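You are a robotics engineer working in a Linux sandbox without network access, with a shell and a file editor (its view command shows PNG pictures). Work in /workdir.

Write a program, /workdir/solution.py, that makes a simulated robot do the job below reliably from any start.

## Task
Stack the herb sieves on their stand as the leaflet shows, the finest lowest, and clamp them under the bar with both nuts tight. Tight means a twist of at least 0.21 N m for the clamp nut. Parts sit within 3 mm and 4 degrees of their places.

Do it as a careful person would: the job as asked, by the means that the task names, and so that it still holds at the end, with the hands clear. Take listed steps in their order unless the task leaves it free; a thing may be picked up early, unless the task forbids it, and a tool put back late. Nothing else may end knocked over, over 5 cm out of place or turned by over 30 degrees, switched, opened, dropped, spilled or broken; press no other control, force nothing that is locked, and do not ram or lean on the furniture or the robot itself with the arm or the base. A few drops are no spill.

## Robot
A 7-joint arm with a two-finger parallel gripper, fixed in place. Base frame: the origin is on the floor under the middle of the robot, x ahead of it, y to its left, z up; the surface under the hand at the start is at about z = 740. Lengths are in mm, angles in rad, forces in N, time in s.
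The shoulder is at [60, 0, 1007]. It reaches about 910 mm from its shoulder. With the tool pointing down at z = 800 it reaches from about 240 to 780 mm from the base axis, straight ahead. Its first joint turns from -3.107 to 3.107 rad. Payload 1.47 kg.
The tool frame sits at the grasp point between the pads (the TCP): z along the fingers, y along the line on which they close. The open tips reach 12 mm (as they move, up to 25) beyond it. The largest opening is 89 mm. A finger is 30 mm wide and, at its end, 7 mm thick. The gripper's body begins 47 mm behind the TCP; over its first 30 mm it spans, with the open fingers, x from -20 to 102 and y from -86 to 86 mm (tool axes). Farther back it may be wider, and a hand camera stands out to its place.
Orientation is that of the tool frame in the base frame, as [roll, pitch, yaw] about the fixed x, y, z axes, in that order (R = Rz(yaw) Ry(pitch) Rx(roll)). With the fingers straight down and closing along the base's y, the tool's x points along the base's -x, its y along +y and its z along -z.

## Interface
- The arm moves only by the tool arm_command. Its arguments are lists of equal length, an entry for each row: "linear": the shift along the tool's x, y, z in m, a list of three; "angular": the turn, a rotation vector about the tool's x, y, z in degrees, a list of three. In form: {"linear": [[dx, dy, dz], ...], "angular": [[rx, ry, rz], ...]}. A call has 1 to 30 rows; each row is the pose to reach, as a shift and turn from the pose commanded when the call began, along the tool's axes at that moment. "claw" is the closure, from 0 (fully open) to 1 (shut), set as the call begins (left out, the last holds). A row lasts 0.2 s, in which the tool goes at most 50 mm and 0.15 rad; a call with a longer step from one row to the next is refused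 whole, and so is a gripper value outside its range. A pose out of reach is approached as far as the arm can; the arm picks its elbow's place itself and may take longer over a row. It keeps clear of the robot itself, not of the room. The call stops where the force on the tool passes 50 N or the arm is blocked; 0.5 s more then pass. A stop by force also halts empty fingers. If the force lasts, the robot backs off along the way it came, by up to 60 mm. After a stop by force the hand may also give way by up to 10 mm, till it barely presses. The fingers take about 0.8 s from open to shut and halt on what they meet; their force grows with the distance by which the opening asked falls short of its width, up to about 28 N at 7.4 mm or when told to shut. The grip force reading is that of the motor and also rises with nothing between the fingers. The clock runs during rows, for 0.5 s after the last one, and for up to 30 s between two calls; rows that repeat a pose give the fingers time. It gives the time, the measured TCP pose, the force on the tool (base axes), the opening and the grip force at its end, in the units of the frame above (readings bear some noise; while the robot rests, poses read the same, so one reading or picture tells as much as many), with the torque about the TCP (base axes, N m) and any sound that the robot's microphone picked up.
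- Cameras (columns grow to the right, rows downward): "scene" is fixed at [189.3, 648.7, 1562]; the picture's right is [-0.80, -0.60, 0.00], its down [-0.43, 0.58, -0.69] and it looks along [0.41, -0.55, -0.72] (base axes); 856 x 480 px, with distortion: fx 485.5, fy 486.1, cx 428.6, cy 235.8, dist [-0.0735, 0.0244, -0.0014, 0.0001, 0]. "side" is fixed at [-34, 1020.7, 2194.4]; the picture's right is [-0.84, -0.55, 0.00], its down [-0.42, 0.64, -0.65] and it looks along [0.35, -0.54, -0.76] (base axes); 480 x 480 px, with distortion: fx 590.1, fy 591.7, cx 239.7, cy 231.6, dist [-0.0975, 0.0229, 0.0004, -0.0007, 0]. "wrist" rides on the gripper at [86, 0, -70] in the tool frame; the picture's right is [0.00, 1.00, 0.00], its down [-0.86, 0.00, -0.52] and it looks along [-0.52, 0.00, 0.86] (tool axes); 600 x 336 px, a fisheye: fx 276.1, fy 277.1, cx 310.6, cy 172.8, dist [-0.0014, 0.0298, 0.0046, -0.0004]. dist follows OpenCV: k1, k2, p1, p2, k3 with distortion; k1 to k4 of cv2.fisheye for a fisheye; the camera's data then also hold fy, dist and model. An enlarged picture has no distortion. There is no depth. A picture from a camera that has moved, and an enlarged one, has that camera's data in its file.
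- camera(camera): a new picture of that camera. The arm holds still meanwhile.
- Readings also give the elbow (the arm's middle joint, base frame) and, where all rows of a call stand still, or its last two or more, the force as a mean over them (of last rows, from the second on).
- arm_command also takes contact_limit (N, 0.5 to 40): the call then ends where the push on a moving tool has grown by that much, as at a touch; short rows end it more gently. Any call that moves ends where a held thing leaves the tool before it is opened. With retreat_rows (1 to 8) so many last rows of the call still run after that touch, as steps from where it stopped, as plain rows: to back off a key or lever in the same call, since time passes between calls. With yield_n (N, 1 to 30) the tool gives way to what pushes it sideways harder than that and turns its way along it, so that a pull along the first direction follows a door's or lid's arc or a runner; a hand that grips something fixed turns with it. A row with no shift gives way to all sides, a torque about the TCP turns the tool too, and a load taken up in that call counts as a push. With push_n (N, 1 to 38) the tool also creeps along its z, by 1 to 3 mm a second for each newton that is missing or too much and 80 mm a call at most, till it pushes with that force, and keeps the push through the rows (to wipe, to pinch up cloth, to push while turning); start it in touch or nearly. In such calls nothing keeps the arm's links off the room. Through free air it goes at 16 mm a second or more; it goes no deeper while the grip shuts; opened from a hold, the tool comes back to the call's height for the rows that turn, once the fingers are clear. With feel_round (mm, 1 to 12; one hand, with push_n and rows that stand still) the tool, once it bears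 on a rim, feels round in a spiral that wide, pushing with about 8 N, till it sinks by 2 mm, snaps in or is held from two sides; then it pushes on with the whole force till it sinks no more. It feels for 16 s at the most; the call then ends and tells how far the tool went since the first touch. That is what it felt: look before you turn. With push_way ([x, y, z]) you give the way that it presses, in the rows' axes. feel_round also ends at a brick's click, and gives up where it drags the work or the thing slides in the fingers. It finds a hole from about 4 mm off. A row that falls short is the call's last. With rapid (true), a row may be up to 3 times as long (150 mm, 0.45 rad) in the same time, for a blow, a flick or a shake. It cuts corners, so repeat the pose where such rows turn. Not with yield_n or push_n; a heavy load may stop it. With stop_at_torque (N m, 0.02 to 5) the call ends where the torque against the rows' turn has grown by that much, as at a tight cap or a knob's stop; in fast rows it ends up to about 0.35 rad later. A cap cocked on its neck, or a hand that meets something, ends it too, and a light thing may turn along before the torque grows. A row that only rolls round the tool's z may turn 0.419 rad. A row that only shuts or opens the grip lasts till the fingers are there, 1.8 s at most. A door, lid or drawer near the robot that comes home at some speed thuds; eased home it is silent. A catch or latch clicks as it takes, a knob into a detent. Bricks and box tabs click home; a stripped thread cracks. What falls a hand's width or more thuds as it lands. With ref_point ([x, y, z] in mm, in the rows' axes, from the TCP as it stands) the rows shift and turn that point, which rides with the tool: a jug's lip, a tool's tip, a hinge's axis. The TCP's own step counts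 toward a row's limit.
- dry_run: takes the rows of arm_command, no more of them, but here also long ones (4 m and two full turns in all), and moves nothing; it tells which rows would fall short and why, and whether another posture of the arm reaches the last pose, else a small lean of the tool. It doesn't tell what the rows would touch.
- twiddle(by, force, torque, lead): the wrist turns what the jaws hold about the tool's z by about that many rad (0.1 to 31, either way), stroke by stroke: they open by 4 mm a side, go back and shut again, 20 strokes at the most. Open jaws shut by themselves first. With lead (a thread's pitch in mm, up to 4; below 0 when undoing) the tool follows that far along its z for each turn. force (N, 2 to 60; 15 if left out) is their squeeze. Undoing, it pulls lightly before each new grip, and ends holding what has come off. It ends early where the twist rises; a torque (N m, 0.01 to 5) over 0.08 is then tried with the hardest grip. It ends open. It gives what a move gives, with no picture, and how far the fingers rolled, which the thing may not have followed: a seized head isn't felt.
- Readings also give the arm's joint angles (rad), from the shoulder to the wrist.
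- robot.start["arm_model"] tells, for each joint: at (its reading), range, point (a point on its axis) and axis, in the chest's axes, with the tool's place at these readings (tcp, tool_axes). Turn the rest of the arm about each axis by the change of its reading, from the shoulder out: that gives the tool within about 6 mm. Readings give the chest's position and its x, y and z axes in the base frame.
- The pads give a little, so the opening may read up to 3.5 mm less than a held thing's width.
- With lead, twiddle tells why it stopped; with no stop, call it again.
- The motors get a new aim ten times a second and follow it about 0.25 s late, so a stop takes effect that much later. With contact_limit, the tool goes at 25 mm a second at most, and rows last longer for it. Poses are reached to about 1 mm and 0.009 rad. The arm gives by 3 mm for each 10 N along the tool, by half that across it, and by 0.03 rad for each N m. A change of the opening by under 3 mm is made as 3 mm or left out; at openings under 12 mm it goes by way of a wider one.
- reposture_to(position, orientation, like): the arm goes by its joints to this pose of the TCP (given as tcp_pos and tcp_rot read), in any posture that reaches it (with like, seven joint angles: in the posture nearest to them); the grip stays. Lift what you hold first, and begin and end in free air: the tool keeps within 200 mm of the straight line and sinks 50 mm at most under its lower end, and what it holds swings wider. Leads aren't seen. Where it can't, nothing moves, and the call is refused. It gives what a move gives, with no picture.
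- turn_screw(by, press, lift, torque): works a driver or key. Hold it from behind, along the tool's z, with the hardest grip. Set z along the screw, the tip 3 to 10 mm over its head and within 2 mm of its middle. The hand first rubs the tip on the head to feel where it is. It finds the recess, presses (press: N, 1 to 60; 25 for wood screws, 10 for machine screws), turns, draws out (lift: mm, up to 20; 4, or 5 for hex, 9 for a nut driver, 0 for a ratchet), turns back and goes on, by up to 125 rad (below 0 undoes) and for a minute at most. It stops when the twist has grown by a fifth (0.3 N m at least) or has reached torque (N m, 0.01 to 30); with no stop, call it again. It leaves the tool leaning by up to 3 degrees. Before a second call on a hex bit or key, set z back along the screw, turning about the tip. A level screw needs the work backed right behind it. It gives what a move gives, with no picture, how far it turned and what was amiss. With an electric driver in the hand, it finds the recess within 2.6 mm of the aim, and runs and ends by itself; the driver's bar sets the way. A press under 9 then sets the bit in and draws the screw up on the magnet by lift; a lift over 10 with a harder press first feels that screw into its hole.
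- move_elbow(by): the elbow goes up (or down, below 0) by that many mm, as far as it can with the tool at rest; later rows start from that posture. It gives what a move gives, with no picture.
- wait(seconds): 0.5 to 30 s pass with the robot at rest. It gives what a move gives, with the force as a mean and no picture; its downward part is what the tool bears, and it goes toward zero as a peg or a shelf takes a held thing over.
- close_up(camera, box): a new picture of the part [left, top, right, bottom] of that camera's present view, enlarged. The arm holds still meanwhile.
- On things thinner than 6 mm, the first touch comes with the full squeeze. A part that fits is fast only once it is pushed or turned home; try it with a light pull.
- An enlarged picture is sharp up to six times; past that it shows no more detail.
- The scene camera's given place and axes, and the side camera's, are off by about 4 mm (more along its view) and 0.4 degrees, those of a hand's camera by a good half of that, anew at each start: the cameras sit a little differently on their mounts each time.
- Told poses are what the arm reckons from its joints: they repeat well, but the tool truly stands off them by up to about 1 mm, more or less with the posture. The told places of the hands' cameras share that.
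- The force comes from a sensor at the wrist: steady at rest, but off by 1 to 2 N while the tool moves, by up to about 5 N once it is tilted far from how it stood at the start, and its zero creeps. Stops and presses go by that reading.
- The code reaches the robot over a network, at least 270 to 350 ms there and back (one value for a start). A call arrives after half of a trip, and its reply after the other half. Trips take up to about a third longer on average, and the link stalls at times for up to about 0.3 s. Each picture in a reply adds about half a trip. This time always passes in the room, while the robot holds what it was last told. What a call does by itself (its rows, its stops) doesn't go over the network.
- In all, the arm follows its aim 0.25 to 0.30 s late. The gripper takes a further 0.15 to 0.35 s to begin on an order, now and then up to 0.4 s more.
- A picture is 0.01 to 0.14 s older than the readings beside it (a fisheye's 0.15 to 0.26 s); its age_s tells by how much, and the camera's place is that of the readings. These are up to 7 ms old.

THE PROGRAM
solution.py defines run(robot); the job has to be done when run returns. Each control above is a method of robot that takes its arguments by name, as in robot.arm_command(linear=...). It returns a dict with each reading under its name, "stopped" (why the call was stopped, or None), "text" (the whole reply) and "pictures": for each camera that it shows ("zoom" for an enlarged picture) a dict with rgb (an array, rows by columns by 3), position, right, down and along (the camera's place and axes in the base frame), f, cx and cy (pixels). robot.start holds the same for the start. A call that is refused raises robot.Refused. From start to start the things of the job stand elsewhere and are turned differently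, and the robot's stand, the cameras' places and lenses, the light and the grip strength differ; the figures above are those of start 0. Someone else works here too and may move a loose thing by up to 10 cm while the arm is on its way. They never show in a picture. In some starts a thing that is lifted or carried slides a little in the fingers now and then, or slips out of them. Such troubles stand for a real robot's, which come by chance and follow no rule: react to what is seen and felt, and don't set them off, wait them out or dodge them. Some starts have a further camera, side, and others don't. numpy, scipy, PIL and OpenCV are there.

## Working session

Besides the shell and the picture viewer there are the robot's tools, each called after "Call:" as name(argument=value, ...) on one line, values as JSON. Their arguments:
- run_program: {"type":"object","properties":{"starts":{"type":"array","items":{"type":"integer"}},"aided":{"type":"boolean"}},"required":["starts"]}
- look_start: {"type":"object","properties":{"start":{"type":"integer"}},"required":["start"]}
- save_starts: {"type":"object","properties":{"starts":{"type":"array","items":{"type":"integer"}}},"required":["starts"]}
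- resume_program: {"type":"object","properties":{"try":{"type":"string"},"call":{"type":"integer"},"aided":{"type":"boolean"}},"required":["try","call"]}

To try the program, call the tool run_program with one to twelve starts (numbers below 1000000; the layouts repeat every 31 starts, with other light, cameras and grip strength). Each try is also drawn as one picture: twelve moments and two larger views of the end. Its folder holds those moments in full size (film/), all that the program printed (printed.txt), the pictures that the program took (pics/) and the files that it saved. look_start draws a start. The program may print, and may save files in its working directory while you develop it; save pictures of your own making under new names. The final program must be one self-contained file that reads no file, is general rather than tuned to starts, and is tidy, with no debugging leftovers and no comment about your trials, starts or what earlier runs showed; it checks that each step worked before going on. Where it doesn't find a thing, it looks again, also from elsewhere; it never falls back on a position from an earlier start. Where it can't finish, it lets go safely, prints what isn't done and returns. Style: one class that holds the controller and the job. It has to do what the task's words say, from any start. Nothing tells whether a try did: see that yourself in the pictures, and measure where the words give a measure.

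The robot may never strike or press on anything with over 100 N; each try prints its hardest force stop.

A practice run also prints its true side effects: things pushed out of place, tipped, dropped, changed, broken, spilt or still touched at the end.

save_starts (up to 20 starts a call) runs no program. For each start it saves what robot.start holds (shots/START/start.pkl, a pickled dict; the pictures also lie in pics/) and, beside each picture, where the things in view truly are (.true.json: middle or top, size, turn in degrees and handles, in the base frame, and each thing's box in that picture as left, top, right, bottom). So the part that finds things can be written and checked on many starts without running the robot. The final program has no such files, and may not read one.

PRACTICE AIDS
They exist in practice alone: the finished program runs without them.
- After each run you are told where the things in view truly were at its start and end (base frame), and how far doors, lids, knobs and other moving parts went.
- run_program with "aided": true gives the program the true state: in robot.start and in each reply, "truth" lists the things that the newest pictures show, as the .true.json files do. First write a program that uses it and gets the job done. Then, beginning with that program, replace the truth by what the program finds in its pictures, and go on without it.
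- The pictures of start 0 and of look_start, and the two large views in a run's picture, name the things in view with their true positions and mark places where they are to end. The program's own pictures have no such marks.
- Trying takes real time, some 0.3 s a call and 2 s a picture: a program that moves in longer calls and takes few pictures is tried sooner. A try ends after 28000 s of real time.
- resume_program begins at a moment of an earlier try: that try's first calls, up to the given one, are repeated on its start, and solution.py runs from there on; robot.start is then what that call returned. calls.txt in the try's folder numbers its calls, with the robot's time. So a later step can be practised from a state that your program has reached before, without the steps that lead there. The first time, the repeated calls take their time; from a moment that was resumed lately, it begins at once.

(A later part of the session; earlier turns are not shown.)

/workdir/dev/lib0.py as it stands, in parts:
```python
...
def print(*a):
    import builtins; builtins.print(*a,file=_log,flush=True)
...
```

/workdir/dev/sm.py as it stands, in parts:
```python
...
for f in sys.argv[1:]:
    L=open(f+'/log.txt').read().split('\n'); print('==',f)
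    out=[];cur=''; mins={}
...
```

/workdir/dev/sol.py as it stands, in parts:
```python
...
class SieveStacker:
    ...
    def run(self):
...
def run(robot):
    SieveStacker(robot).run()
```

Call:
run_program(starts=[31,36,39,40,46,49,64,69,75,81], aided=true)

```text
start 31: the program ran to its end; ended at 873 s after 351 calls; force stops 0; side effects: none; picture: runs/025_start31/film.png
truly, at the start (base frame, mm): sieve stand middle [554.0, -31.0, 832.0], turned 179.0 degrees; catch pan middle [424.0, -387.0, 756.0], turned 154.0 degrees; blue sieve middle [733.0, 399.0, 756.0], turned 49.0 degrees; green sieve middle [573.0, -225.0, 756.0], turned -90.0 degrees; yellow sieve middle [706.0, -225.0, 756.0], turned -80.0 degrees; red sieve middle [796.0, -424.0, 756.0], turned -132.0 degrees; sieve lid middle [700.0, 245.0, 756.0], turned 19.0 degrees; clamp bar middle [602.0, 127.0, 747.0], turned -14.0 degrees; clamp nut middle [453.0, 368.0, 748.0], turned 105.0 degrees; clamp nut middle [539.0, 449.0, 748.0], turned 139.0 degrees
truly, at the end (base frame, mm): sieve stand middle [554.0, -31.0, 832.0], turned 179.0 degrees; catch pan middle [555.0, -31.0, 775.0], turned -159.0 degrees; blue sieve middle [554.0, -31.0, 801.0], turned 21.0 degrees; green sieve middle [555.0, -31.0, 827.0], turned -68.0 degrees; yellow sieve middle [554.0, -31.0, 853.0], turned -62.0 degrees; red sieve middle [554.0, -30.0, 879.0], turned -104.0 degrees; sieve lid middle [553.0, -30.0, 906.0], turned -3.0 degrees; clamp bar middle [554.0, -30.0, 907.0], turned -1.0 degrees; clamp nut middle [484.0, -29.0, 923.0], turned 173.0 degrees; clamp nut middle [624.0, -32.0, 923.0], turned -157.0 degrees

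start 36: the program ran to its end; ended at 821 s after 329 calls; force stops 0; side effects: none; picture: runs/025_start36/film.png
truly, at the start (base frame, mm): sieve stand middle [503.0, 74.0, 832.0], turned -162.0 degrees; catch pan middle [398.0, -257.0, 756.0], turned -143.0 degrees; blue sieve middle [496.0, 274.0, 756.0], turned 162.0 degrees; green sieve middle [567.0, -158.0, 756.0], turned -172.0 degrees; yellow sieve middle [711.0, -158.0, 756.0], turned -88.0 degrees; red sieve middle [544.0, -360.0, 756.0], turned -88.0 degrees; sieve lid middle [804.0, 244.0, 756.0], turned 76.0 degrees; clamp bar middle [695.0, 61.0, 747.0], turned -120.0 degrees; clamp nut middle [698.0, 259.0, 748.0], turned 143.0 degrees; clamp nut middle [597.0, 328.0, 748.0], turned 59.0 degrees
truly, at the end (base frame, mm): sieve stand middle [503.0, 74.0, 832.0], turned -162.0 degrees; catch pan middle [503.0, 74.0, 775.0], turned -89.0 degrees; blue sieve middle [503.0, 74.0, 801.0], turned 147.0 degrees; green sieve middle [503.0, 74.0, 827.0], turned -139.0 degrees; yellow sieve middle [503.0, 73.0, 853.0], turned -41.0 degrees; red sieve middle [502.0, 73.0, 879.0], turned -35.0 degrees; sieve lid middle [502.0, 74.0, 906.0], turned 75.0 degrees; clamp bar middle [502.0, 74.0, 907.0], turned -162.0 degrees; clamp nut middle [436.0, 53.0, 923.0], turned 141.0 degrees; clamp nut middle [569.0, 95.0, 923.0], turned 135.0 degrees

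start 39: the program ran to its end; ended at 795 s after 309 calls; force stops 0; side effects: none; picture: runs/025_start39/film.png
truly, at the start (base frame, mm): sieve stand middle [578.0, -20.0, 832.0], turned -84.0 degrees; catch pan middle [392.0, -528.0, 756.0], turned 28.0 degrees; blue sieve middle [446.0, 206.0, 756.0], turned 33.0 degrees; green sieve middle [435.0, -278.0, 756.0], turned 179.0 degrees; yellow sieve middle [673.0, -341.0, 756.0], turned -170.0 degrees; red sieve middle [593.0, -481.0, 756.0], turned 180.0 degrees; sieve lid middle [645.0, 170.0, 756.0], turned 56.0 degrees; clamp bar middle [716.0, -151.0, 747.0], turned -116.0 degrees; clamp nut middle [768.0, 147.0, 748.0], turned -133.0 degrees; clamp nut middle [697.0, 278.0, 748.0], turned 47.0 degrees
truly, at the end (base frame, mm): sieve stand middle [578.0, -20.0, 832.0], turned -84.0 degrees; catch pan middle [578.0, -21.0, 775.0], turned 0.0 degrees; blue sieve middle [578.0, -20.0, 801.0], turned 100.0 degrees; green sieve middle [578.0, -20.0, 827.0], turned 132.0 degrees; yellow sieve middle [578.0, -20.0, 853.0], turned -46.0 degrees; red sieve middle [578.0, -20.0, 879.0], turned 120.0 degrees; sieve lid middle [578.0, -20.0, 906.0], turned -45.0 degrees; clamp bar middle [578.0, -20.0, 907.0], turned 96.0 degrees; clamp nut middle [585.0, -90.0, 923.0], turned -23.0 degrees; clamp nut middle [571.0, 49.0, 923.0], turned 116.0 degrees; leaflet middle [893.0, -155.0, 873.0], turned -88.0 degrees

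start 40: the program ran to its end; ended at 855 s after 348 calls; force stops 0; side effects: none; picture: runs/025_start40/film.png
truly, at the start (base frame, mm): sieve stand middle [567.0, 17.0, 832.0], turned 31.0 degrees; catch pan middle [371.0, -228.0, 756.0], turned 112.0 degrees; blue sieve middle [471.0, 212.0, 756.0], turned -11.0 degrees; green sieve middle [527.0, -219.0, 756.0], turned 117.0 degrees; yellow sieve middle [663.0, -200.0, 756.0], turned -1.0 degrees; red sieve middle [810.0, -390.0, 756.0], turned -116.0 degrees; sieve lid middle [665.0, 447.0, 756.0], turned -162.0 degrees; clamp bar middle [727.0, 7.0, 747.0], turned 80.0 degrees; clamp nut middle [497.0, 478.0, 748.0], turned 15.0 degrees; clamp nut middle [575.0, 224.0, 748.0], turned 123.0 degrees
truly, at the end (base frame, mm): sieve stand middle [567.0, 17.0, 832.0], turned 31.0 degrees; catch pan middle [568.0, 17.0, 775.0], turned 177.0 degrees; blue sieve middle [568.0, 18.0, 801.0], turned -8.0 degrees; green sieve middle [568.0, 17.0, 827.0], turned 173.0 degrees; yellow sieve middle [568.0, 17.0, 853.0], turned 49.0 degrees; red sieve middle [567.0, 17.0, 879.0], turned -55.0 degrees; sieve lid middle [568.0, 17.0, 906.0], turned -167.0 degrees; clamp bar middle [568.0, 17.0, 907.0], turned 31.0 degrees; clamp nut middle [507.0, -19.0, 923.0], turned 63.0 degrees; clamp nut middle [627.0, 53.0, 923.0], turned -147.0 degrees; leaflet middle [892.0, 11.0, 873.0], turned -90.0 degrees

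start 46: the program ran to its end; ended at 727 s after 293 calls; force stops 0; side effects: none; picture: runs/025_start46/film.png
truly, at the start (base frame, mm): sieve stand middle [444.0, -155.0, 832.0], turned -10.0 degrees; catch pan middle [419.0, -523.0, 756.0], turned -164.0 degrees; blue sieve middle [585.0, 80.0, 756.0], turned -56.0 degrees; green sieve middle [472.0, -359.0, 756.0], turned -148.0 degrees; yellow sieve middle [676.0, -379.0, 756.0], turned -122.0 degrees; red sieve middle [660.0, -597.0, 756.0], turned 102.0 degrees; sieve lid middle [353.0, 242.0, 756.0], turned -106.0 degrees; clamp bar middle [667.0, -155.0, 747.0], turned 123.0 degrees; clamp nut middle [714.0, 211.0, 748.0], turned -160.0 degrees; clamp nut middle [605.0, -25.0, 748.0], turned -25.0 degrees
truly, at the end (base frame, mm): sieve stand middle [444.0, -155.0, 832.0], turned -10.0 degrees; catch pan middle [444.0, -155.0, 775.0], turned -121.0 degrees; blue sieve middle [445.0, -154.0, 801.0], turned -76.0 degrees; green sieve middle [445.0, -154.0, 827.0], turned -119.0 degrees; yellow sieve middle [445.0, -155.0, 853.0], turned -132.0 degrees; red sieve middle [444.0, -155.0, 879.0], turned 135.0 degrees; sieve lid middle [444.0, -155.0, 906.0], turned -156.0 degrees; clamp bar middle [445.0, -155.0, 907.0], turned 170.0 degrees; clamp nut middle [513.0, -167.0, 923.0], turned -85.0 degrees; clamp nut middle [375.0, -142.0, 923.0], turned 59.0 degrees; leaflet middle [879.0, -195.0, 873.0], turned -90.0 degrees

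start 49: the program ran to its end; ended at 776 s after 308 calls; force stops 0; side effects: none; picture: runs/025_start49/film.png
truly, at the start (base frame, mm): sieve stand middle [575.0, -18.0, 832.0], turned -92.0 degrees; catch pan middle [396.0, -329.0, 756.0], turned 60.0 degrees; blue sieve middle [616.0, 182.0, 756.0], turned 57.0 degrees; green sieve middle [574.0, -192.0, 756.0], turned 169.0 degrees; yellow sieve middle [738.0, -60.0, 756.0], turned -56.0 degrees; red sieve middle [731.0, -286.0, 756.0], turned -101.0 degrees; sieve lid middle [805.0, 332.0, 756.0], turned -10.0 degrees; clamp bar middle [754.0, 120.0, 747.0], turned -87.0 degrees; clamp nut middle [505.0, 159.0, 748.0], turned -27.0 degrees; clamp nut middle [581.0, 397.0, 748.0], turned 98.0 degrees
truly, at the end (base frame, mm): sieve stand middle [575.0, -18.0, 832.0], turned -92.0 degrees; catch pan middle [576.0, -18.0, 775.0], turned 12.0 degrees; blue sieve middle [576.0, -17.0, 801.0], turned 126.0 degrees; green sieve middle [575.0, -17.0, 827.0], turned 98.0 degrees; yellow sieve middle [575.0, -18.0, 853.0], turned -143.0 degrees; red sieve middle [576.0, -17.0, 879.0], turned -140.0 degrees; sieve lid middle [576.0, -17.0, 906.0], turned -126.0 degrees; clamp bar middle [575.0, -17.0, 907.0], turned -92.0 degrees; clamp nut middle [573.0, -88.0, 923.0], turned 57.0 degrees; clamp nut middle [578.0, 52.0, 923.0], turned 155.0 degrees; leaflet middle [929.0, 44.0, 873.0], turned -89.0 degrees

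start 64: the program ran to its end; ended at 791 s after 328 calls; force stops 0; side effects: none; picture: runs/025_start64/film.png
truly, at the start (base frame, mm): sieve stand middle [438.0, 66.0, 832.0], turned -141.0 degrees; catch pan middle [576.0, -336.0, 756.0], turned -168.0 degrees; blue sieve middle [435.0, 259.0, 756.0], turned 25.0 degrees; green sieve middle [447.0, -159.0, 756.0], turned -117.0 degrees; yellow sieve middle [673.0, -140.0, 756.0], turned -74.0 degrees; red sieve middle [747.0, -343.0, 756.0], turned -138.0 degrees; sieve lid middle [786.0, 313.0, 756.0], turned 161.0 degrees; clamp bar middle [638.0, 55.0, 747.0], turned 64.0 degrees; clamp nut middle [568.0, 210.0, 748.0], turned 43.0 degrees; clamp nut middle [727.0, 148.0, 748.0], turned 73.0 degrees
truly, at the end (base frame, mm): sieve stand middle [438.0, 66.0, 832.0], turned -141.0 degrees; catch pan middle [438.0, 66.0, 775.0], turned -96.0 degrees; blue sieve middle [438.0, 66.0, 801.0], turned 30.0 degrees; green sieve middle [438.0, 66.0, 827.0], turned -57.0 degrees; yellow sieve middle [438.0, 66.0, 853.0], turned -23.0 degrees; red sieve middle [437.0, 66.0, 879.0], turned -75.0 degrees; sieve lid middle [437.0, 66.0, 906.0], turned 176.0 degrees; clamp bar middle [437.0, 67.0, 907.0], turned 39.0 degrees; clamp nut middle [492.0, 110.0, 923.0], turned 120.0 degrees; clamp nut middle [383.0, 22.0, 923.0], turned 137.0 degrees

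start 69: the program ran to its end; ended at 785 s after 320 calls; force stops 0; side effects: none; picture: runs/025_start69/film.png
truly, at the start (base frame, mm): sieve stand middle [510.0, -5.0, 832.0], turned 18.0 degrees; catch pan middle [515.0, -443.0, 756.0], turned 77.0 degrees; blue sieve middle [460.0, 201.0, 756.0], turned 162.0 degrees; green sieve middle [484.0, -252.0, 756.0], turned 13.0 degrees; yellow sieve middle [656.0, -297.0, 756.0], turned 30.0 degrees; red sieve middle [821.0, -396.0, 756.0], turned -166.0 degrees; sieve lid middle [797.0, 312.0, 756.0], turned -8.0 degrees; clamp bar middle [697.0, -31.0, 747.0], turned 108.0 degrees; clamp nut middle [562.0, 387.0, 748.0], turned 174.0 degrees; clamp nut middle [626.0, 368.0, 748.0], turned 132.0 degrees
truly, at the end (base frame, mm): sieve stand middle [510.0, -5.0, 832.0], turned 18.0 degrees; catch pan middle [511.0, -5.0, 775.0], turned 140.0 degrees; blue sieve middle [510.0, -5.0, 801.0], turned 154.0 degrees; green sieve middle [510.0, -5.0, 827.0], turned 62.0 degrees; yellow sieve middle [510.0, -4.0, 853.0], turned 73.0 degrees; red sieve middle [510.0, -4.0, 879.0], turned -113.0 degrees; sieve lid middle [509.0, -4.0, 906.0], turned -13.0 degrees; clamp bar middle [510.0, -4.0, 907.0], turned -162.0 degrees; clamp nut middle [577.0, 17.0, 923.0], turned -91.0 degrees; clamp nut middle [443.0, -27.0, 923.0], turned -149.0 degrees

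start 75: the program ran to its end; ended at 799 s after 307 calls; force stops 0; side effects: none; picture: runs/025_start75/film.png
truly, at the start (base frame, mm): sieve stand middle [439.0, 116.0, 832.0], turned 127.0 degrees; catch pan middle [364.0, -307.0, 756.0], turned 98.0 degrees; blue sieve middle [511.0, 413.0, 756.0], turned 98.0 degrees; green sieve middle [532.0, -117.0, 756.0], turned 28.0 degrees; yellow sieve middle [697.0, -107.0, 756.0], turned -97.0 degrees; red sieve middle [567.0, -367.0, 756.0], turned 161.0 degrees; sieve lid middle [710.0, 502.0, 756.0], turned -112.0 degrees; clamp bar middle [663.0, 87.0, 747.0], turned 52.0 degrees; clamp nut middle [606.0, 236.0, 748.0], turned -65.0 degrees; clamp nut middle [662.0, 312.0, 748.0], turned 68.0 degrees
truly, at the end (base frame, mm): sieve stand middle [439.0, 116.0, 832.0], turned 126.0 degrees; catch pan middle [438.0, 116.0, 775.0], turned -91.0 degrees; blue sieve middle [438.0, 115.0, 801.0], turned -8.0 degrees; green sieve middle [439.0, 115.0, 827.0], turned -13.0 degrees; yellow sieve middle [439.0, 115.0, 853.0], turned -126.0 degrees; red sieve middle [439.0, 116.0, 879.0], turned 144.0 degrees; sieve lid middle [439.0, 116.0, 906.0], turned 156.0 degrees; clamp bar middle [439.0, 116.0, 907.0], turned -53.0 degrees; clamp nut middle [397.0, 172.0, 923.0], turned 40.0 degrees; clamp nut middle [480.0, 60.0, 923.0], turned 164.0 degrees

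start 81: the program ran to its end; ended at 956 s after 418 calls; force stops 0; side effects: none; picture: runs/025_start81/film.png
truly, at the start (base frame, mm): sieve stand middle [480.0, -178.0, 832.0], turned -80.0 degrees; catch pan middle [462.0, -522.0, 756.0], turned -73.0 degrees; blue sieve middle [668.0, 95.0, 756.0], turned 171.0 degrees; green sieve middle [463.0, -383.0, 756.0], turned -15.0 degrees; yellow sieve middle [646.0, -237.0, 756.0], turned -120.0 degrees; red sieve middle [757.0, -485.0, 756.0], turned -72.0 degrees; sieve lid middle [814.0, 196.0, 756.0], turned -85.0 degrees; clamp bar middle [663.0, -104.0, 747.0], turned 23.0 degrees; clamp nut middle [558.0, -14.0, 748.0], turned 24.0 degrees; clamp nut middle [437.0, -31.0, 748.0], turned 82.0 degrees
truly, at the end (base frame, mm): sieve stand middle [480.0, -178.0, 832.0], turned -80.0 degrees; catch pan middle [480.0, -178.0, 775.0], turned -101.0 degrees; blue sieve middle [481.0, -178.0, 801.0], turned -98.0 degrees; green sieve middle [480.0, -177.0, 827.0], turned -52.0 degrees; yellow sieve middle [480.0, -178.0, 853.0], turned 3.0 degrees; red sieve middle [479.0, -177.0, 879.0], turned -113.0 degrees; sieve lid middle [479.0, -177.0, 906.0], turned -179.0 degrees; clamp bar middle [480.0, -178.0, 907.0], turned -80.0 degrees; clamp nut middle [492.0, -247.0, 923.0], turned -144.0 degrees; clamp nut middle [468.0, -109.0, 923.0], turned 171.0 degrees; leaflet middle [871.0, -174.0, 873.0], turned -90.0 degrees
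```

```bash
cd /workdir; cat > dev/an.py <<'EOF'
import sys,re,subprocess
for f in sys.argv[1:]:
    out=subprocess.run(['python3','dev/sm.py',f],capture_output=True,text=True).stdout
    out=re.sub(r'REFUSED reposture_to.{0,40}?(?= [.h1]\d| \n|$)','',out)
    toks=[]
    for line in out.split('\n')[1:]:
        line=re.sub(r'calibrate True.*','',line)
        keep=re.sub(r'(?<!\S)(h?\.\d\d|1|h\.00|setdown|n-?\d\.\d\d|tw1[56]\.\d)(?!\S)','',line)
        keep=re.sub(r'STOP\[ stopped in row \d+: the held thing left.*?\]','SLIP',keep)
        keep=re.sub(r'\(SLID[^)]*\)','~',keep); keep=re.sub(r'h\.\d\d~','~',keep)
        keep=' '.join(keep.split())
        if keep and not keep.endswith(':'): toks.append(keep)
    L=open(f+'/log.txt').read()
    held=[float(x) for x in re.findall(r'q (\S+)\n *< see_held True',L)]
    print(f[5:],'held>=%.2f'%min(held+[9]),' | '.join(toks))
EOF
python3 dev/an.py runs/025_*; grep -h REFUSED runs/025*/log.txt | sed 's/^ *//' | sort | uniq -c
```

```text
025_start31 held>=0.76 70.00@328: ~ | clamp@493: tw0.47T tw0.01T TIGHT0.33 TIGHT0.31 cpu 26.1
025_start36 held>=0.71 red@172: ~ | -70.00@348: PICK-FAIL(L585) SURVEY | clamp@437: tw0.47T tw1.46T TIGHT0.30 TIGHT0.33 cpu 27.8
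025_start39 held>=0.69 -70.00@332: ~ | clamp@415: tw0.47T tw0.83T TIGHT0.35 TIGHT0.30 cpu 26.8
025_start40 held>=0.72 pan@38: ~ | yellow@139: PICK-FAIL(L231) | red@187: SLIPL351 PICK-FAIL(L352) SURVEY ~ | clamp@485: tw15.8T tw0.27T TIGHT0.30 TIGHT0.35 cpu 27.0
025_start46 held>=0.74 clamp@370: tw15.6T tw0.29T TIGHT0.34 TIGHT0.33 cpu 22.6
025_start49 held>=0.70 blue@74: PICK-FAIL(L111) | clamp@414: tw15.9T tw0.20T TIGHT0.35 TIGHT0.33 cpu 24.3
025_start64 held>=0.72 clamp@407: tw0.29T tw0.19T TIGHT0.34 TIGHT0.32 cpu 23.2
025_start69 held>=0.72 70.00@328: ~ | clamp@421: tw15.8T tw0.01T TIGHT0.33 TIGHT0.32 cpu 24.6
025_start75 held>=0.77 blue@79: PICK-FAIL(L112) | clamp@432: tw15.9T tw0.01T TIGHT0.31 TIGHT0.32 cpu 24.7
025_start81 held>=0.75 -70.00@386: SLIPL624 PICK-FAIL(L625) SURVEY (OVERTURNED (OVERTURNED (EDGEWISE | clamp@575: tw0.17T tw0.01T TIGHT0.34 TIGHT0.31 cpu 33.4
      8 REFUSED reposture_to it found no way there; nothing moved
```

```bash
cd /workdir && wc -l dev/sol.py && sed -n 1,330p dev/sol.py
```

```text
967 dev/sol.py
"""Stacks the herb sieves on their stand and clamps them under the bar with both nuts.

Lengths are in mm and angles in degrees. A pose is a 4 x 4 matrix; a thing's frame sits in the middle of its foot.
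"""
import itertools

import cv2
import numpy as np
from numpy.linalg import inv, norm
from scipy.ndimage import gaussian_filter1d
from scipy.optimize import least_squares
from scipy.spatial.transform import Rotation


def pose(position=(0, 0, 0), turn=(0, 0, 0)):
    T = np.eye(4)
    T[:3, :3] = Rotation.from_rotvec(turn, degrees=True).as_matrix()
    T[:3, 3] = position
    return T


def hand(position, yaw, lean=0.0):
    """The tool pointing down, its camera toward yaw and its fingers leaning that way."""
    return pose(position, (0, 0, yaw)) @ pose(turn=(180, 0, 0)) @ pose(turn=(0, lean, 0))


def raised(T, by):
    return pose((0, 0, by)) @ T


def moved(T, points):
    return np.asarray(points, float) @ T[:3, :3].T + T[:3, 3]


def turn_of(T):
    return Rotation.from_matrix(T[:3, :3]).as_rotvec(degrees=True)


def heading(T):
    return np.degrees(np.arctan2(T[1, 0], T[0, 0]))


def slant(T):
    return np.degrees(np.arccos(min(1.0, abs(T[2, 2]))))


def wrapped(angle):
    return (angle + 180) % 360 - 180


def circle(radius, z, facing=0, upward=0, x=0.0):
    """Outline samples of a level circle: point, way along it, and the way from which it shows (0: from all)."""
    a = np.linspace(0, 2 * np.pi, max(16, int(1.6 * radius)), endpoint=False)
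    c, s, o = np.cos(a), np.sin(a), np.zeros_like(a)
    return np.c_[x + radius * c, radius * s, z + o, -s, c, o, facing * c, facing * s, upward + o]


def rounded(length, width, corner, z, facing):
    """Outline samples of a level rectangle with round corners."""
    a, b = length / 2 - corner, width / 2 - corner
    arcs = circle(corner, z, facing)
    arcs[:, :2] += np.where(arcs[:, :2] >= 0, 1, -1) * [a, b]
    xs, ys = np.linspace(-a, a, int(a / 2) + 1), np.linspace(-b, b, int(b / 1.5) + 2)
    sides = [(x, s * width / 2, z, 1, 0, 0, 0, s * facing, 0) for s in (1, -1) for x in xs]
    ends = [(s * length / 2, y, z, 0, 1, 0, s * facing, 0, 0) for s in (1, -1) for y in ys]
    return np.vstack([arcs, sides, ends])


def carried(T, outline):
    return np.c_[moved(T, outline[:, :3]), outline[:, 3:6] @ T[:3, :3].T, outline[:, 6:] @ T[:3, :3].T]


def beyond(x, y, length, width, corner):
    """How far a point lies outside a rectangle with round corners (below 0: inside)."""
    u, v = abs(x) - length / 2 + corner, abs(y) - width / 2 + corner
    return np.hypot(np.maximum(u, 0), np.maximum(v, 0)) + np.minimum(np.maximum(u, v), 0) - corner


def ring(inner, outer):
    return lambda x, y: (np.hypot(x, y) >= inner) & (np.hypot(x, y) <= outer)


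def band(length, width, inner, outer, across=0):
    return lambda x, y: abs(beyond(x, y - across, length, width, 0) - (inner + outer) / 2) <= (outer - inner) / 2


def filled(box, step):
    """Points on a box (x from, to, y from, to, z from, to)."""
    axes = [np.linspace(box[i], box[i + 1], int(np.ceil((box[i + 1] - box[i]) / step)) + 1) for i in (0, 2, 4)]
    points = np.stack(np.meshgrid(*axes), -1).reshape(-1, 3)
    return points[((points == points.min(0)) | (points == points.max(0))).any(1)]


def finger_tip(opening):
    return np.sqrt(55 ** 2 - (opening / 2 - 9) ** 2) - 30


def finger_boxes(opening):
    h, tip = opening / 2, finger_tip(opening)
    one = np.array([(-16, 16, h, h + 8, tip - 22, tip), (-16, 16, h, h + 15, tip - 40, tip - 18),
                    (-12, 12, h, h + 28, tip - 58, tip - 38), (-12, 12, h, h + 44, -80, tip - 54)])
    return np.vstack([one, one[:, [0, 1, 3, 2, 4, 5]] * [1, 1, -1, -1, 1, 1]])


def project(view, points):
    """The pixels of points in a picture of the hand's fisheye camera."""
    c = (points - view['T'][:3, 3]) @ view['T'][:3, :3]
    k = view['dist']
    r = np.hypot(c[..., 0], c[..., 1]) + 1e-9
    t = np.minimum(np.arctan2(r, c[..., 2]), 1.6)
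    q = t * t
    g = t * (1 + q * (k[0] + q * (k[1] + q * (k[2] + q * k[3])))) / r
    return np.stack([view['f'] * c[..., 0] * g + view['cx'], view['fy'] * c[..., 1] * g + view['cy']], -1)


def sample(image, uv):
    flat = np.clip(uv, -9, 9999).astype(np.float32).reshape(-1, uv.shape[-2], 2)
    out = cv2.remap(image, flat[..., 0], flat[..., 1], cv2.INTER_LINEAR)
    return out.reshape(uv.shape[:-1] + image.shape[2:])


def masked(view, bodies):
    """The view without the pixels that these convex bodies, given as points, cover."""
    hidden = np.zeros(view['seen'].shape, np.uint8)
    for points in bodies:
        cv2.fillConvexPoly(hidden, cv2.convexHull(np.round(project(view, points)).astype(np.int32)), 1)
    return dict(view, seen=view['seen'] * (1 - cv2.dilate(hidden, np.ones((5, 5), np.uint8))))


TABLE = 740.0
SIEVES = ('blue', 'green', 'yellow', 'red')
CUPS = ('pan',) + SIEVES
ROD, ROD_TOP, BAR_TOP, PITCH = 70.0, 185.0, 174.6, 1.25
# Twists in N m: at which running a nut down ends, the least that counts as tight, and at which tightening ends.
SNUG, TIGHT, AMPLE = 0.2, 0.23, 0.3
# Height of each part's foot over the table once it is seated, in the leaflet's order.
SEAT = dict(pan=19.0, blue=45.0, green=71.0, yellow=97.0, red=123.0, lid=149.5, bar=160.0, nut=182.0)
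# Length, width, corner radius and height.
SIZE = dict({cup: (100, 100, 50, 33) for cup in CUPS}, lid=(100, 100, 50, 11), bar=(172, 32, 12, 15),
            nut=(30, 30, 15, 16), stand=(184, 124, 16, 18))
# The ways in which a dropped nut may lie, as its pose over the table.
LIE = dict(nut=pose(), edgewise=pose((10.75, 0, 14.5), (0, -90, 0)), overturned=pose((0, 0, 16), (0, 180, 0)))
# The leaning grips from which a quarter turn of the hand brings a lying nut to its next lie.
QUARTER_TURN = dict(overturned=(hand((0, 0, 5.25), 0, 60) @ pose((10.6, 0, -23.9)), 'edgewise'),
                    edgewise=(hand((0, 0, 14.5), 0, 60) @ pose((1, 0, -23.3)), 'nut'))
NOT_ROUND = ('stand', 'bar', 'edgewise')
# Width between the pads, opening on the way in, and height of the finger ends over the part's foot.
GRIP = dict(dict.fromkeys(CUPS, (5.2, 22, 16.5)), lid=(18, 44, 14.5), bar=(32, 56, 4), **dict.fromkeys(LIE, (29.6, 52, 4)))
WALL = 47.6
HAND_BOXES = [(-24, 24, -52, 52, -85, -47), (-40, 40, -52, 52, -150, -85), (-46, 46, -46, 46, -290, -150),
              (78, 110, -15, 15, -98, -64), (36, 100, -10, 10, -150, -95), (-66, -30, -24, 24, -145, -88)]
ARM_REACH, TOOL_LENGTH, WRIST_OFFSET = 640.0, 247.0, 76.0
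CAMERA_MOUNT = pose((85.6, 0, -69.6), (0, -31.15, 0)) @ pose(turn=(0, 0, 90))

FAR, ANY, NEAR = -1, 0, 1
CUP_OUTLINE = np.vstack([circle(50, 33), circle(47.6, 33), circle(50, 7, NEAR)])
OUTLINE = dict(
    {cup: CUP_OUTLINE for cup in CUPS},
    lid=np.vstack([circle(49.6, 10.5), circle(8.6, 33, FAR), circle(9, 10.5, NEAR)]),
    bar=np.vstack([rounded(172, 32, 12, 15, FAR), rounded(172, 32, 12, 0, NEAR)]),
    nut=np.vstack([circle(14.3, 16), circle(4.85, 16)]),
    overturned=carried(LIE['overturned'], np.vstack([circle(14.3, 5.5), circle(8.5, 0), circle(4.85, 0)])),
    edgewise=carried(LIE['edgewise'], np.vstack([circle(14.6, 16, NEAR), circle(14.6, 5.5, NEAR), circle(8.5, 0, NEAR, -2),
                                                 circle(4.85, 16, upward=1), circle(4.85, 0, upward=-1)])),
    stand=np.vstack([rounded(184, 124, 16, 17.3, FAR), circle(47.1, 25.6, NEAR), circle(53.6, 25.6, FAR)]))
STAND_FOOT = rounded(184, 124, 16, 2, NEAR)
TIPS = [circle(3, ROD_TOP, x=x) for x in (ROD, -ROD)]
RODS = [filled((x - 4, x + 4, -4, 4, z, z + 40), 40) for x in (ROD, -ROD) for z in range(25, 180, 40)]
# What things look like from above: regions at a height, each with a colour that it has (1) or lacks (-1).
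PATTERN = dict(
    stand=[('dark', 1, 17, band(184, 124, -99, -6)), ('dark', -1, 10, band(184, 124, 12, 24))],
    leaflet=[('grey', 1, 0, band(420, 40, -99, 0, -24)), ('wood', 1, 0, band(420, 24, -99, 0, 16)),
             ('wood', 1, 0, lambda x, y: (abs(abs(x) - 235) < 14) & (abs(y) < 14))],
    **{colour: [(colour, 1, 33, ring(44, 49)), (colour, 1, 12, ring(43, 49)), (colour, -1, 20, ring(66, 74))]
       for colour in SIEVES},
    lid=[('black', 1, 22, ring(0, 6)), ('metal', 1, 10, ring(26, 45)), ('metal', -1, 10, ring(56, 64))],
    bar=[('black', 1, 15, band(172, 32, -99, -4)), ('black', -1, 8, band(172, 32, 10, 18))],
    pan=[('metal', 1, 33, ring(0, 14)), ('metal', 1, 33, ring(14, 45)), ('metal', -1, 25, ring(62, 70))],
    nut=[('grey', 1, 16, ring(7, 12)), ('grey', -1, 16, ring(20, 28))],
    edgewise=[('metal', 1, 15, ring(0, 7)), ('wood', 1, 8, ring(24, 32))])
CELL = 3.0
MAP_X, MAP_Y = np.mgrid[200:1000:CELL, -750:750:CELL]


class SieveStacker:
    """Finds the parts with the hand's camera, stacks them on the stand and tightens the nuts."""

    def __init__(self, robot):
        self.robot = robot
        self.state = robot.start
        self.shoulder = np.add(robot.start['chest position'], robot.start['arm_model']['point'][0])
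        self.tool = self.reading()
        self.fix = np.eye(4)
        self.body = np.vstack([filled(box, 14) for box in HAND_BOXES])
        self.stand = self.leaflet = self.held = self.in_hand = None
        self.stand_lost = False
        self.loose = []
        self.stacked = []
        self.nuts = {}

    # ---------------------------------------------------------------- moving

    def reading(self):
        return pose(self.state['tcp_pos'], Rotation.from_euler('xyz', self.state['tcp_rot']).as_rotvec(degrees=True))

    def call(self, control, aim=None, **arguments):
        """Runs a control. False if it was refused, stopped or fell short.

        Keeps track of the commanded pose, which is steadier than the read one."""
        try:
            self.state = getattr(self.robot, control)(**arguments)
        except self.robot.Refused:
            return False
        start, self.tool = self.tool, self.reading()
        if aim is not None:
            way = aim[:3, 3] - start[:3, 3]
            if self.state['stopped']:
                aim = pose(way * (way @ (self.tool - aim)[:3, 3]) / (way @ way + 1e-9)) @ aim
            error = inv(aim) @ self.tool
            shift, turn = norm(error[:3, 3]), norm(turn_of(error))
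            if shift > 12 or turn > 6:
                return False
            if shift < 6 and turn < 1.5:
                self.tool = aim
        return not self.state['stopped']

    def bearing(self, T):
        return np.degrees(np.arctan2(*(T[:3, 3] - self.shoulder)[1::-1]))

    def roll(self, T):
        """How far the last joint has to turn the camera away from facing outward."""
        middle = -np.degrees(self.state['joint angles'][6]) / 8
        return middle + wrapped(heading(T) - self.bearing(T) - middle)

    def follow(self, poses, rows=30, **options):
        """Goes through these tool poses, one a row. False if a call was stopped."""
        for first in range(0, len(poses), rows):
            batch = poses[first:first + rows]
            steps = [inv(self.tool) @ T for T in batch]
            if not self.call('arm_command', batch[-1], linear=[(T[:3, 3] / 1000).tolist() for T in steps],
                             angular=[turn_of(T).tolist() for T in steps], **options):
                return False
        return True

    def line(self, start, goal, step, swing):
        """Poses on the straight way, at most step and swing apart, rolling the way that the last joint allows."""
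        roll = self.roll(goal) - self.roll(start)
        yaw = roll + self.bearing(goal) - self.bearing(start)
        lean = turn_of(inv(pose(turn=(0, 0, yaw)) @ start) @ goal)
        shift = goal[:3, 3] - start[:3, 3]
        count = int(max(norm(shift) / step, (abs(yaw) + norm(lean)) / swing)) + 1
        return [pose(start[:3, 3] + k * shift, (0, 0, k * yaw)) @ pose(-start[:3, 3]) @ start @ pose(turn=k * lean)
                for k in np.linspace(0, 1, count + 1)[1:]]

    def move(self, goal, **options):
        poses = self.line(self.tool, goal, *((30, 7) if self.held else (45, 8)))
        return self.follow(poses, rows=22, **options)

    def feel(self, goal, limit, step=5.0):
        """Moves slowly toward goal. True if it touched something on the way."""
        return not self.follow(self.line(self.tool, goal, step, 3), contact_limit=limit)

    def spin(self, angle):
        """Rolls the tool about its own axis."""
        turns = np.linspace(0, angle, int(abs(angle) / 20) + 2)[1:]
        self.follow([self.tool @ pose(turn=(0, 0, turn)) for turn in turns], rows=8)

    def set_fingers(self, opening):
        self.follow([self.tool] * 2, claw=float(np.clip(1 - opening / 89, 0, 1)))

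    def holding(self):
        return self.held is not None and abs(self.state['opening'] - GRIP[self.held][0]) < 3.5

    def wrist(self, T):
        """Where the arm's wrist stands when it is as near to the shoulder as it can be."""
        back = T[:3, 3] - TOOL_LENGTH * T[:3, 2]
        across = np.cross(T[:3, 2], np.cross(self.shoulder - back, T[:3, 2]))
        return back + WRIST_OFFSET * across / norm(across)

    def stretch(self, T):
        return norm(self.wrist(T) - self.shoulder)

    def reachable(self, T):
        return self.stretch(T) < ARM_REACH and abs(self.roll(T)) < 155

    def obstacles(self, without=None):
        """The things on the table as upright prisms: a pose and a size each."""
        things = [thing for thing in self.loose if thing is not without] + [('stand', self.stand)]
        things += [(kind, self.seat(kind)) for kind in self.stacked]
        prisms = [(T, SIZE[kind]) for kind, T in things] + [(T, (18, 18, 9, 33)) for kind, T in things if kind == 'lid']
        prisms += [(self.stand @ pose((x, 0, 0)), (8, 8, 4, ROD_TOP)) for x in (ROD, -ROD)]
        if self.stand_lost:
            prisms.append((self.stand, (360, 330, 150, ROD_TOP)))
        return prisms + [(self.seat('nut', x), SIZE['nut']) for x in self.nuts]

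    def gaps(self, points, without=None):
        """How far each point is from the nearest thing on the table."""
        gaps = np.full(len(points), 200.0)
        for T, size in self.obstacles(without):
            x, y, z = moved(inv(T), points).T
            gaps = np.minimum(gaps, np.maximum(beyond(x, y, *size[:3]), z - size[3]))
        if self.leaflet is not None:
            x, y, z = moved(inv(self.leaflet), points).T
            gaps = np.minimum(gaps, np.maximum.reduce([abs(x) - 235, 0.9 * (y + z / 2), z - 270]))
        return gaps

    @staticmethod
    def hull(kind):
        length, width, corner, height = SIZE[kind]
        return np.vstack([rounded(length, width, corner, z, ANY)[:, :3] for z in (0, height)])

    def clearance(self, poses, opening, without=None):
        """The least gap that hand, forearm and held part keep to the things on the table at these tool poses."""
        points = [self.body] + [filled(box, 9) for box in finger_boxes(opening)]
        if self.held:
            points.append(moved(self.in_hand, self.hull(self.held)))
        points = np.vstack([moved(T, np.vstack(points)) for T in poses])
        arm = np.vstack([np.linspace(self.wrist(T), self.shoulder, 20)[:10] for T in poses])
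        return min(self.gaps(points[points[:, 2] < TABLE + 300], without).min(initial=200),
                   self.gaps(arm, without).min() - 50)

    def passable(self, start, goal):
        poses = [start] + self.line(start, goal, 18, 9)
        return max(map(self.stretch, poses)) < max(ARM_REACH, self.stretch(self.tool) + 2) and self.clearance(poses, self.state['opening']) > 10

    def crossing(self, start, goal):
        """The corners of a way that goes up, across and down, no higher than it has to, or None."""
        if self.passable(start, goal):
            return [goal]
        low, high = sorted((start[2, 3], goal[2, 3]))
```

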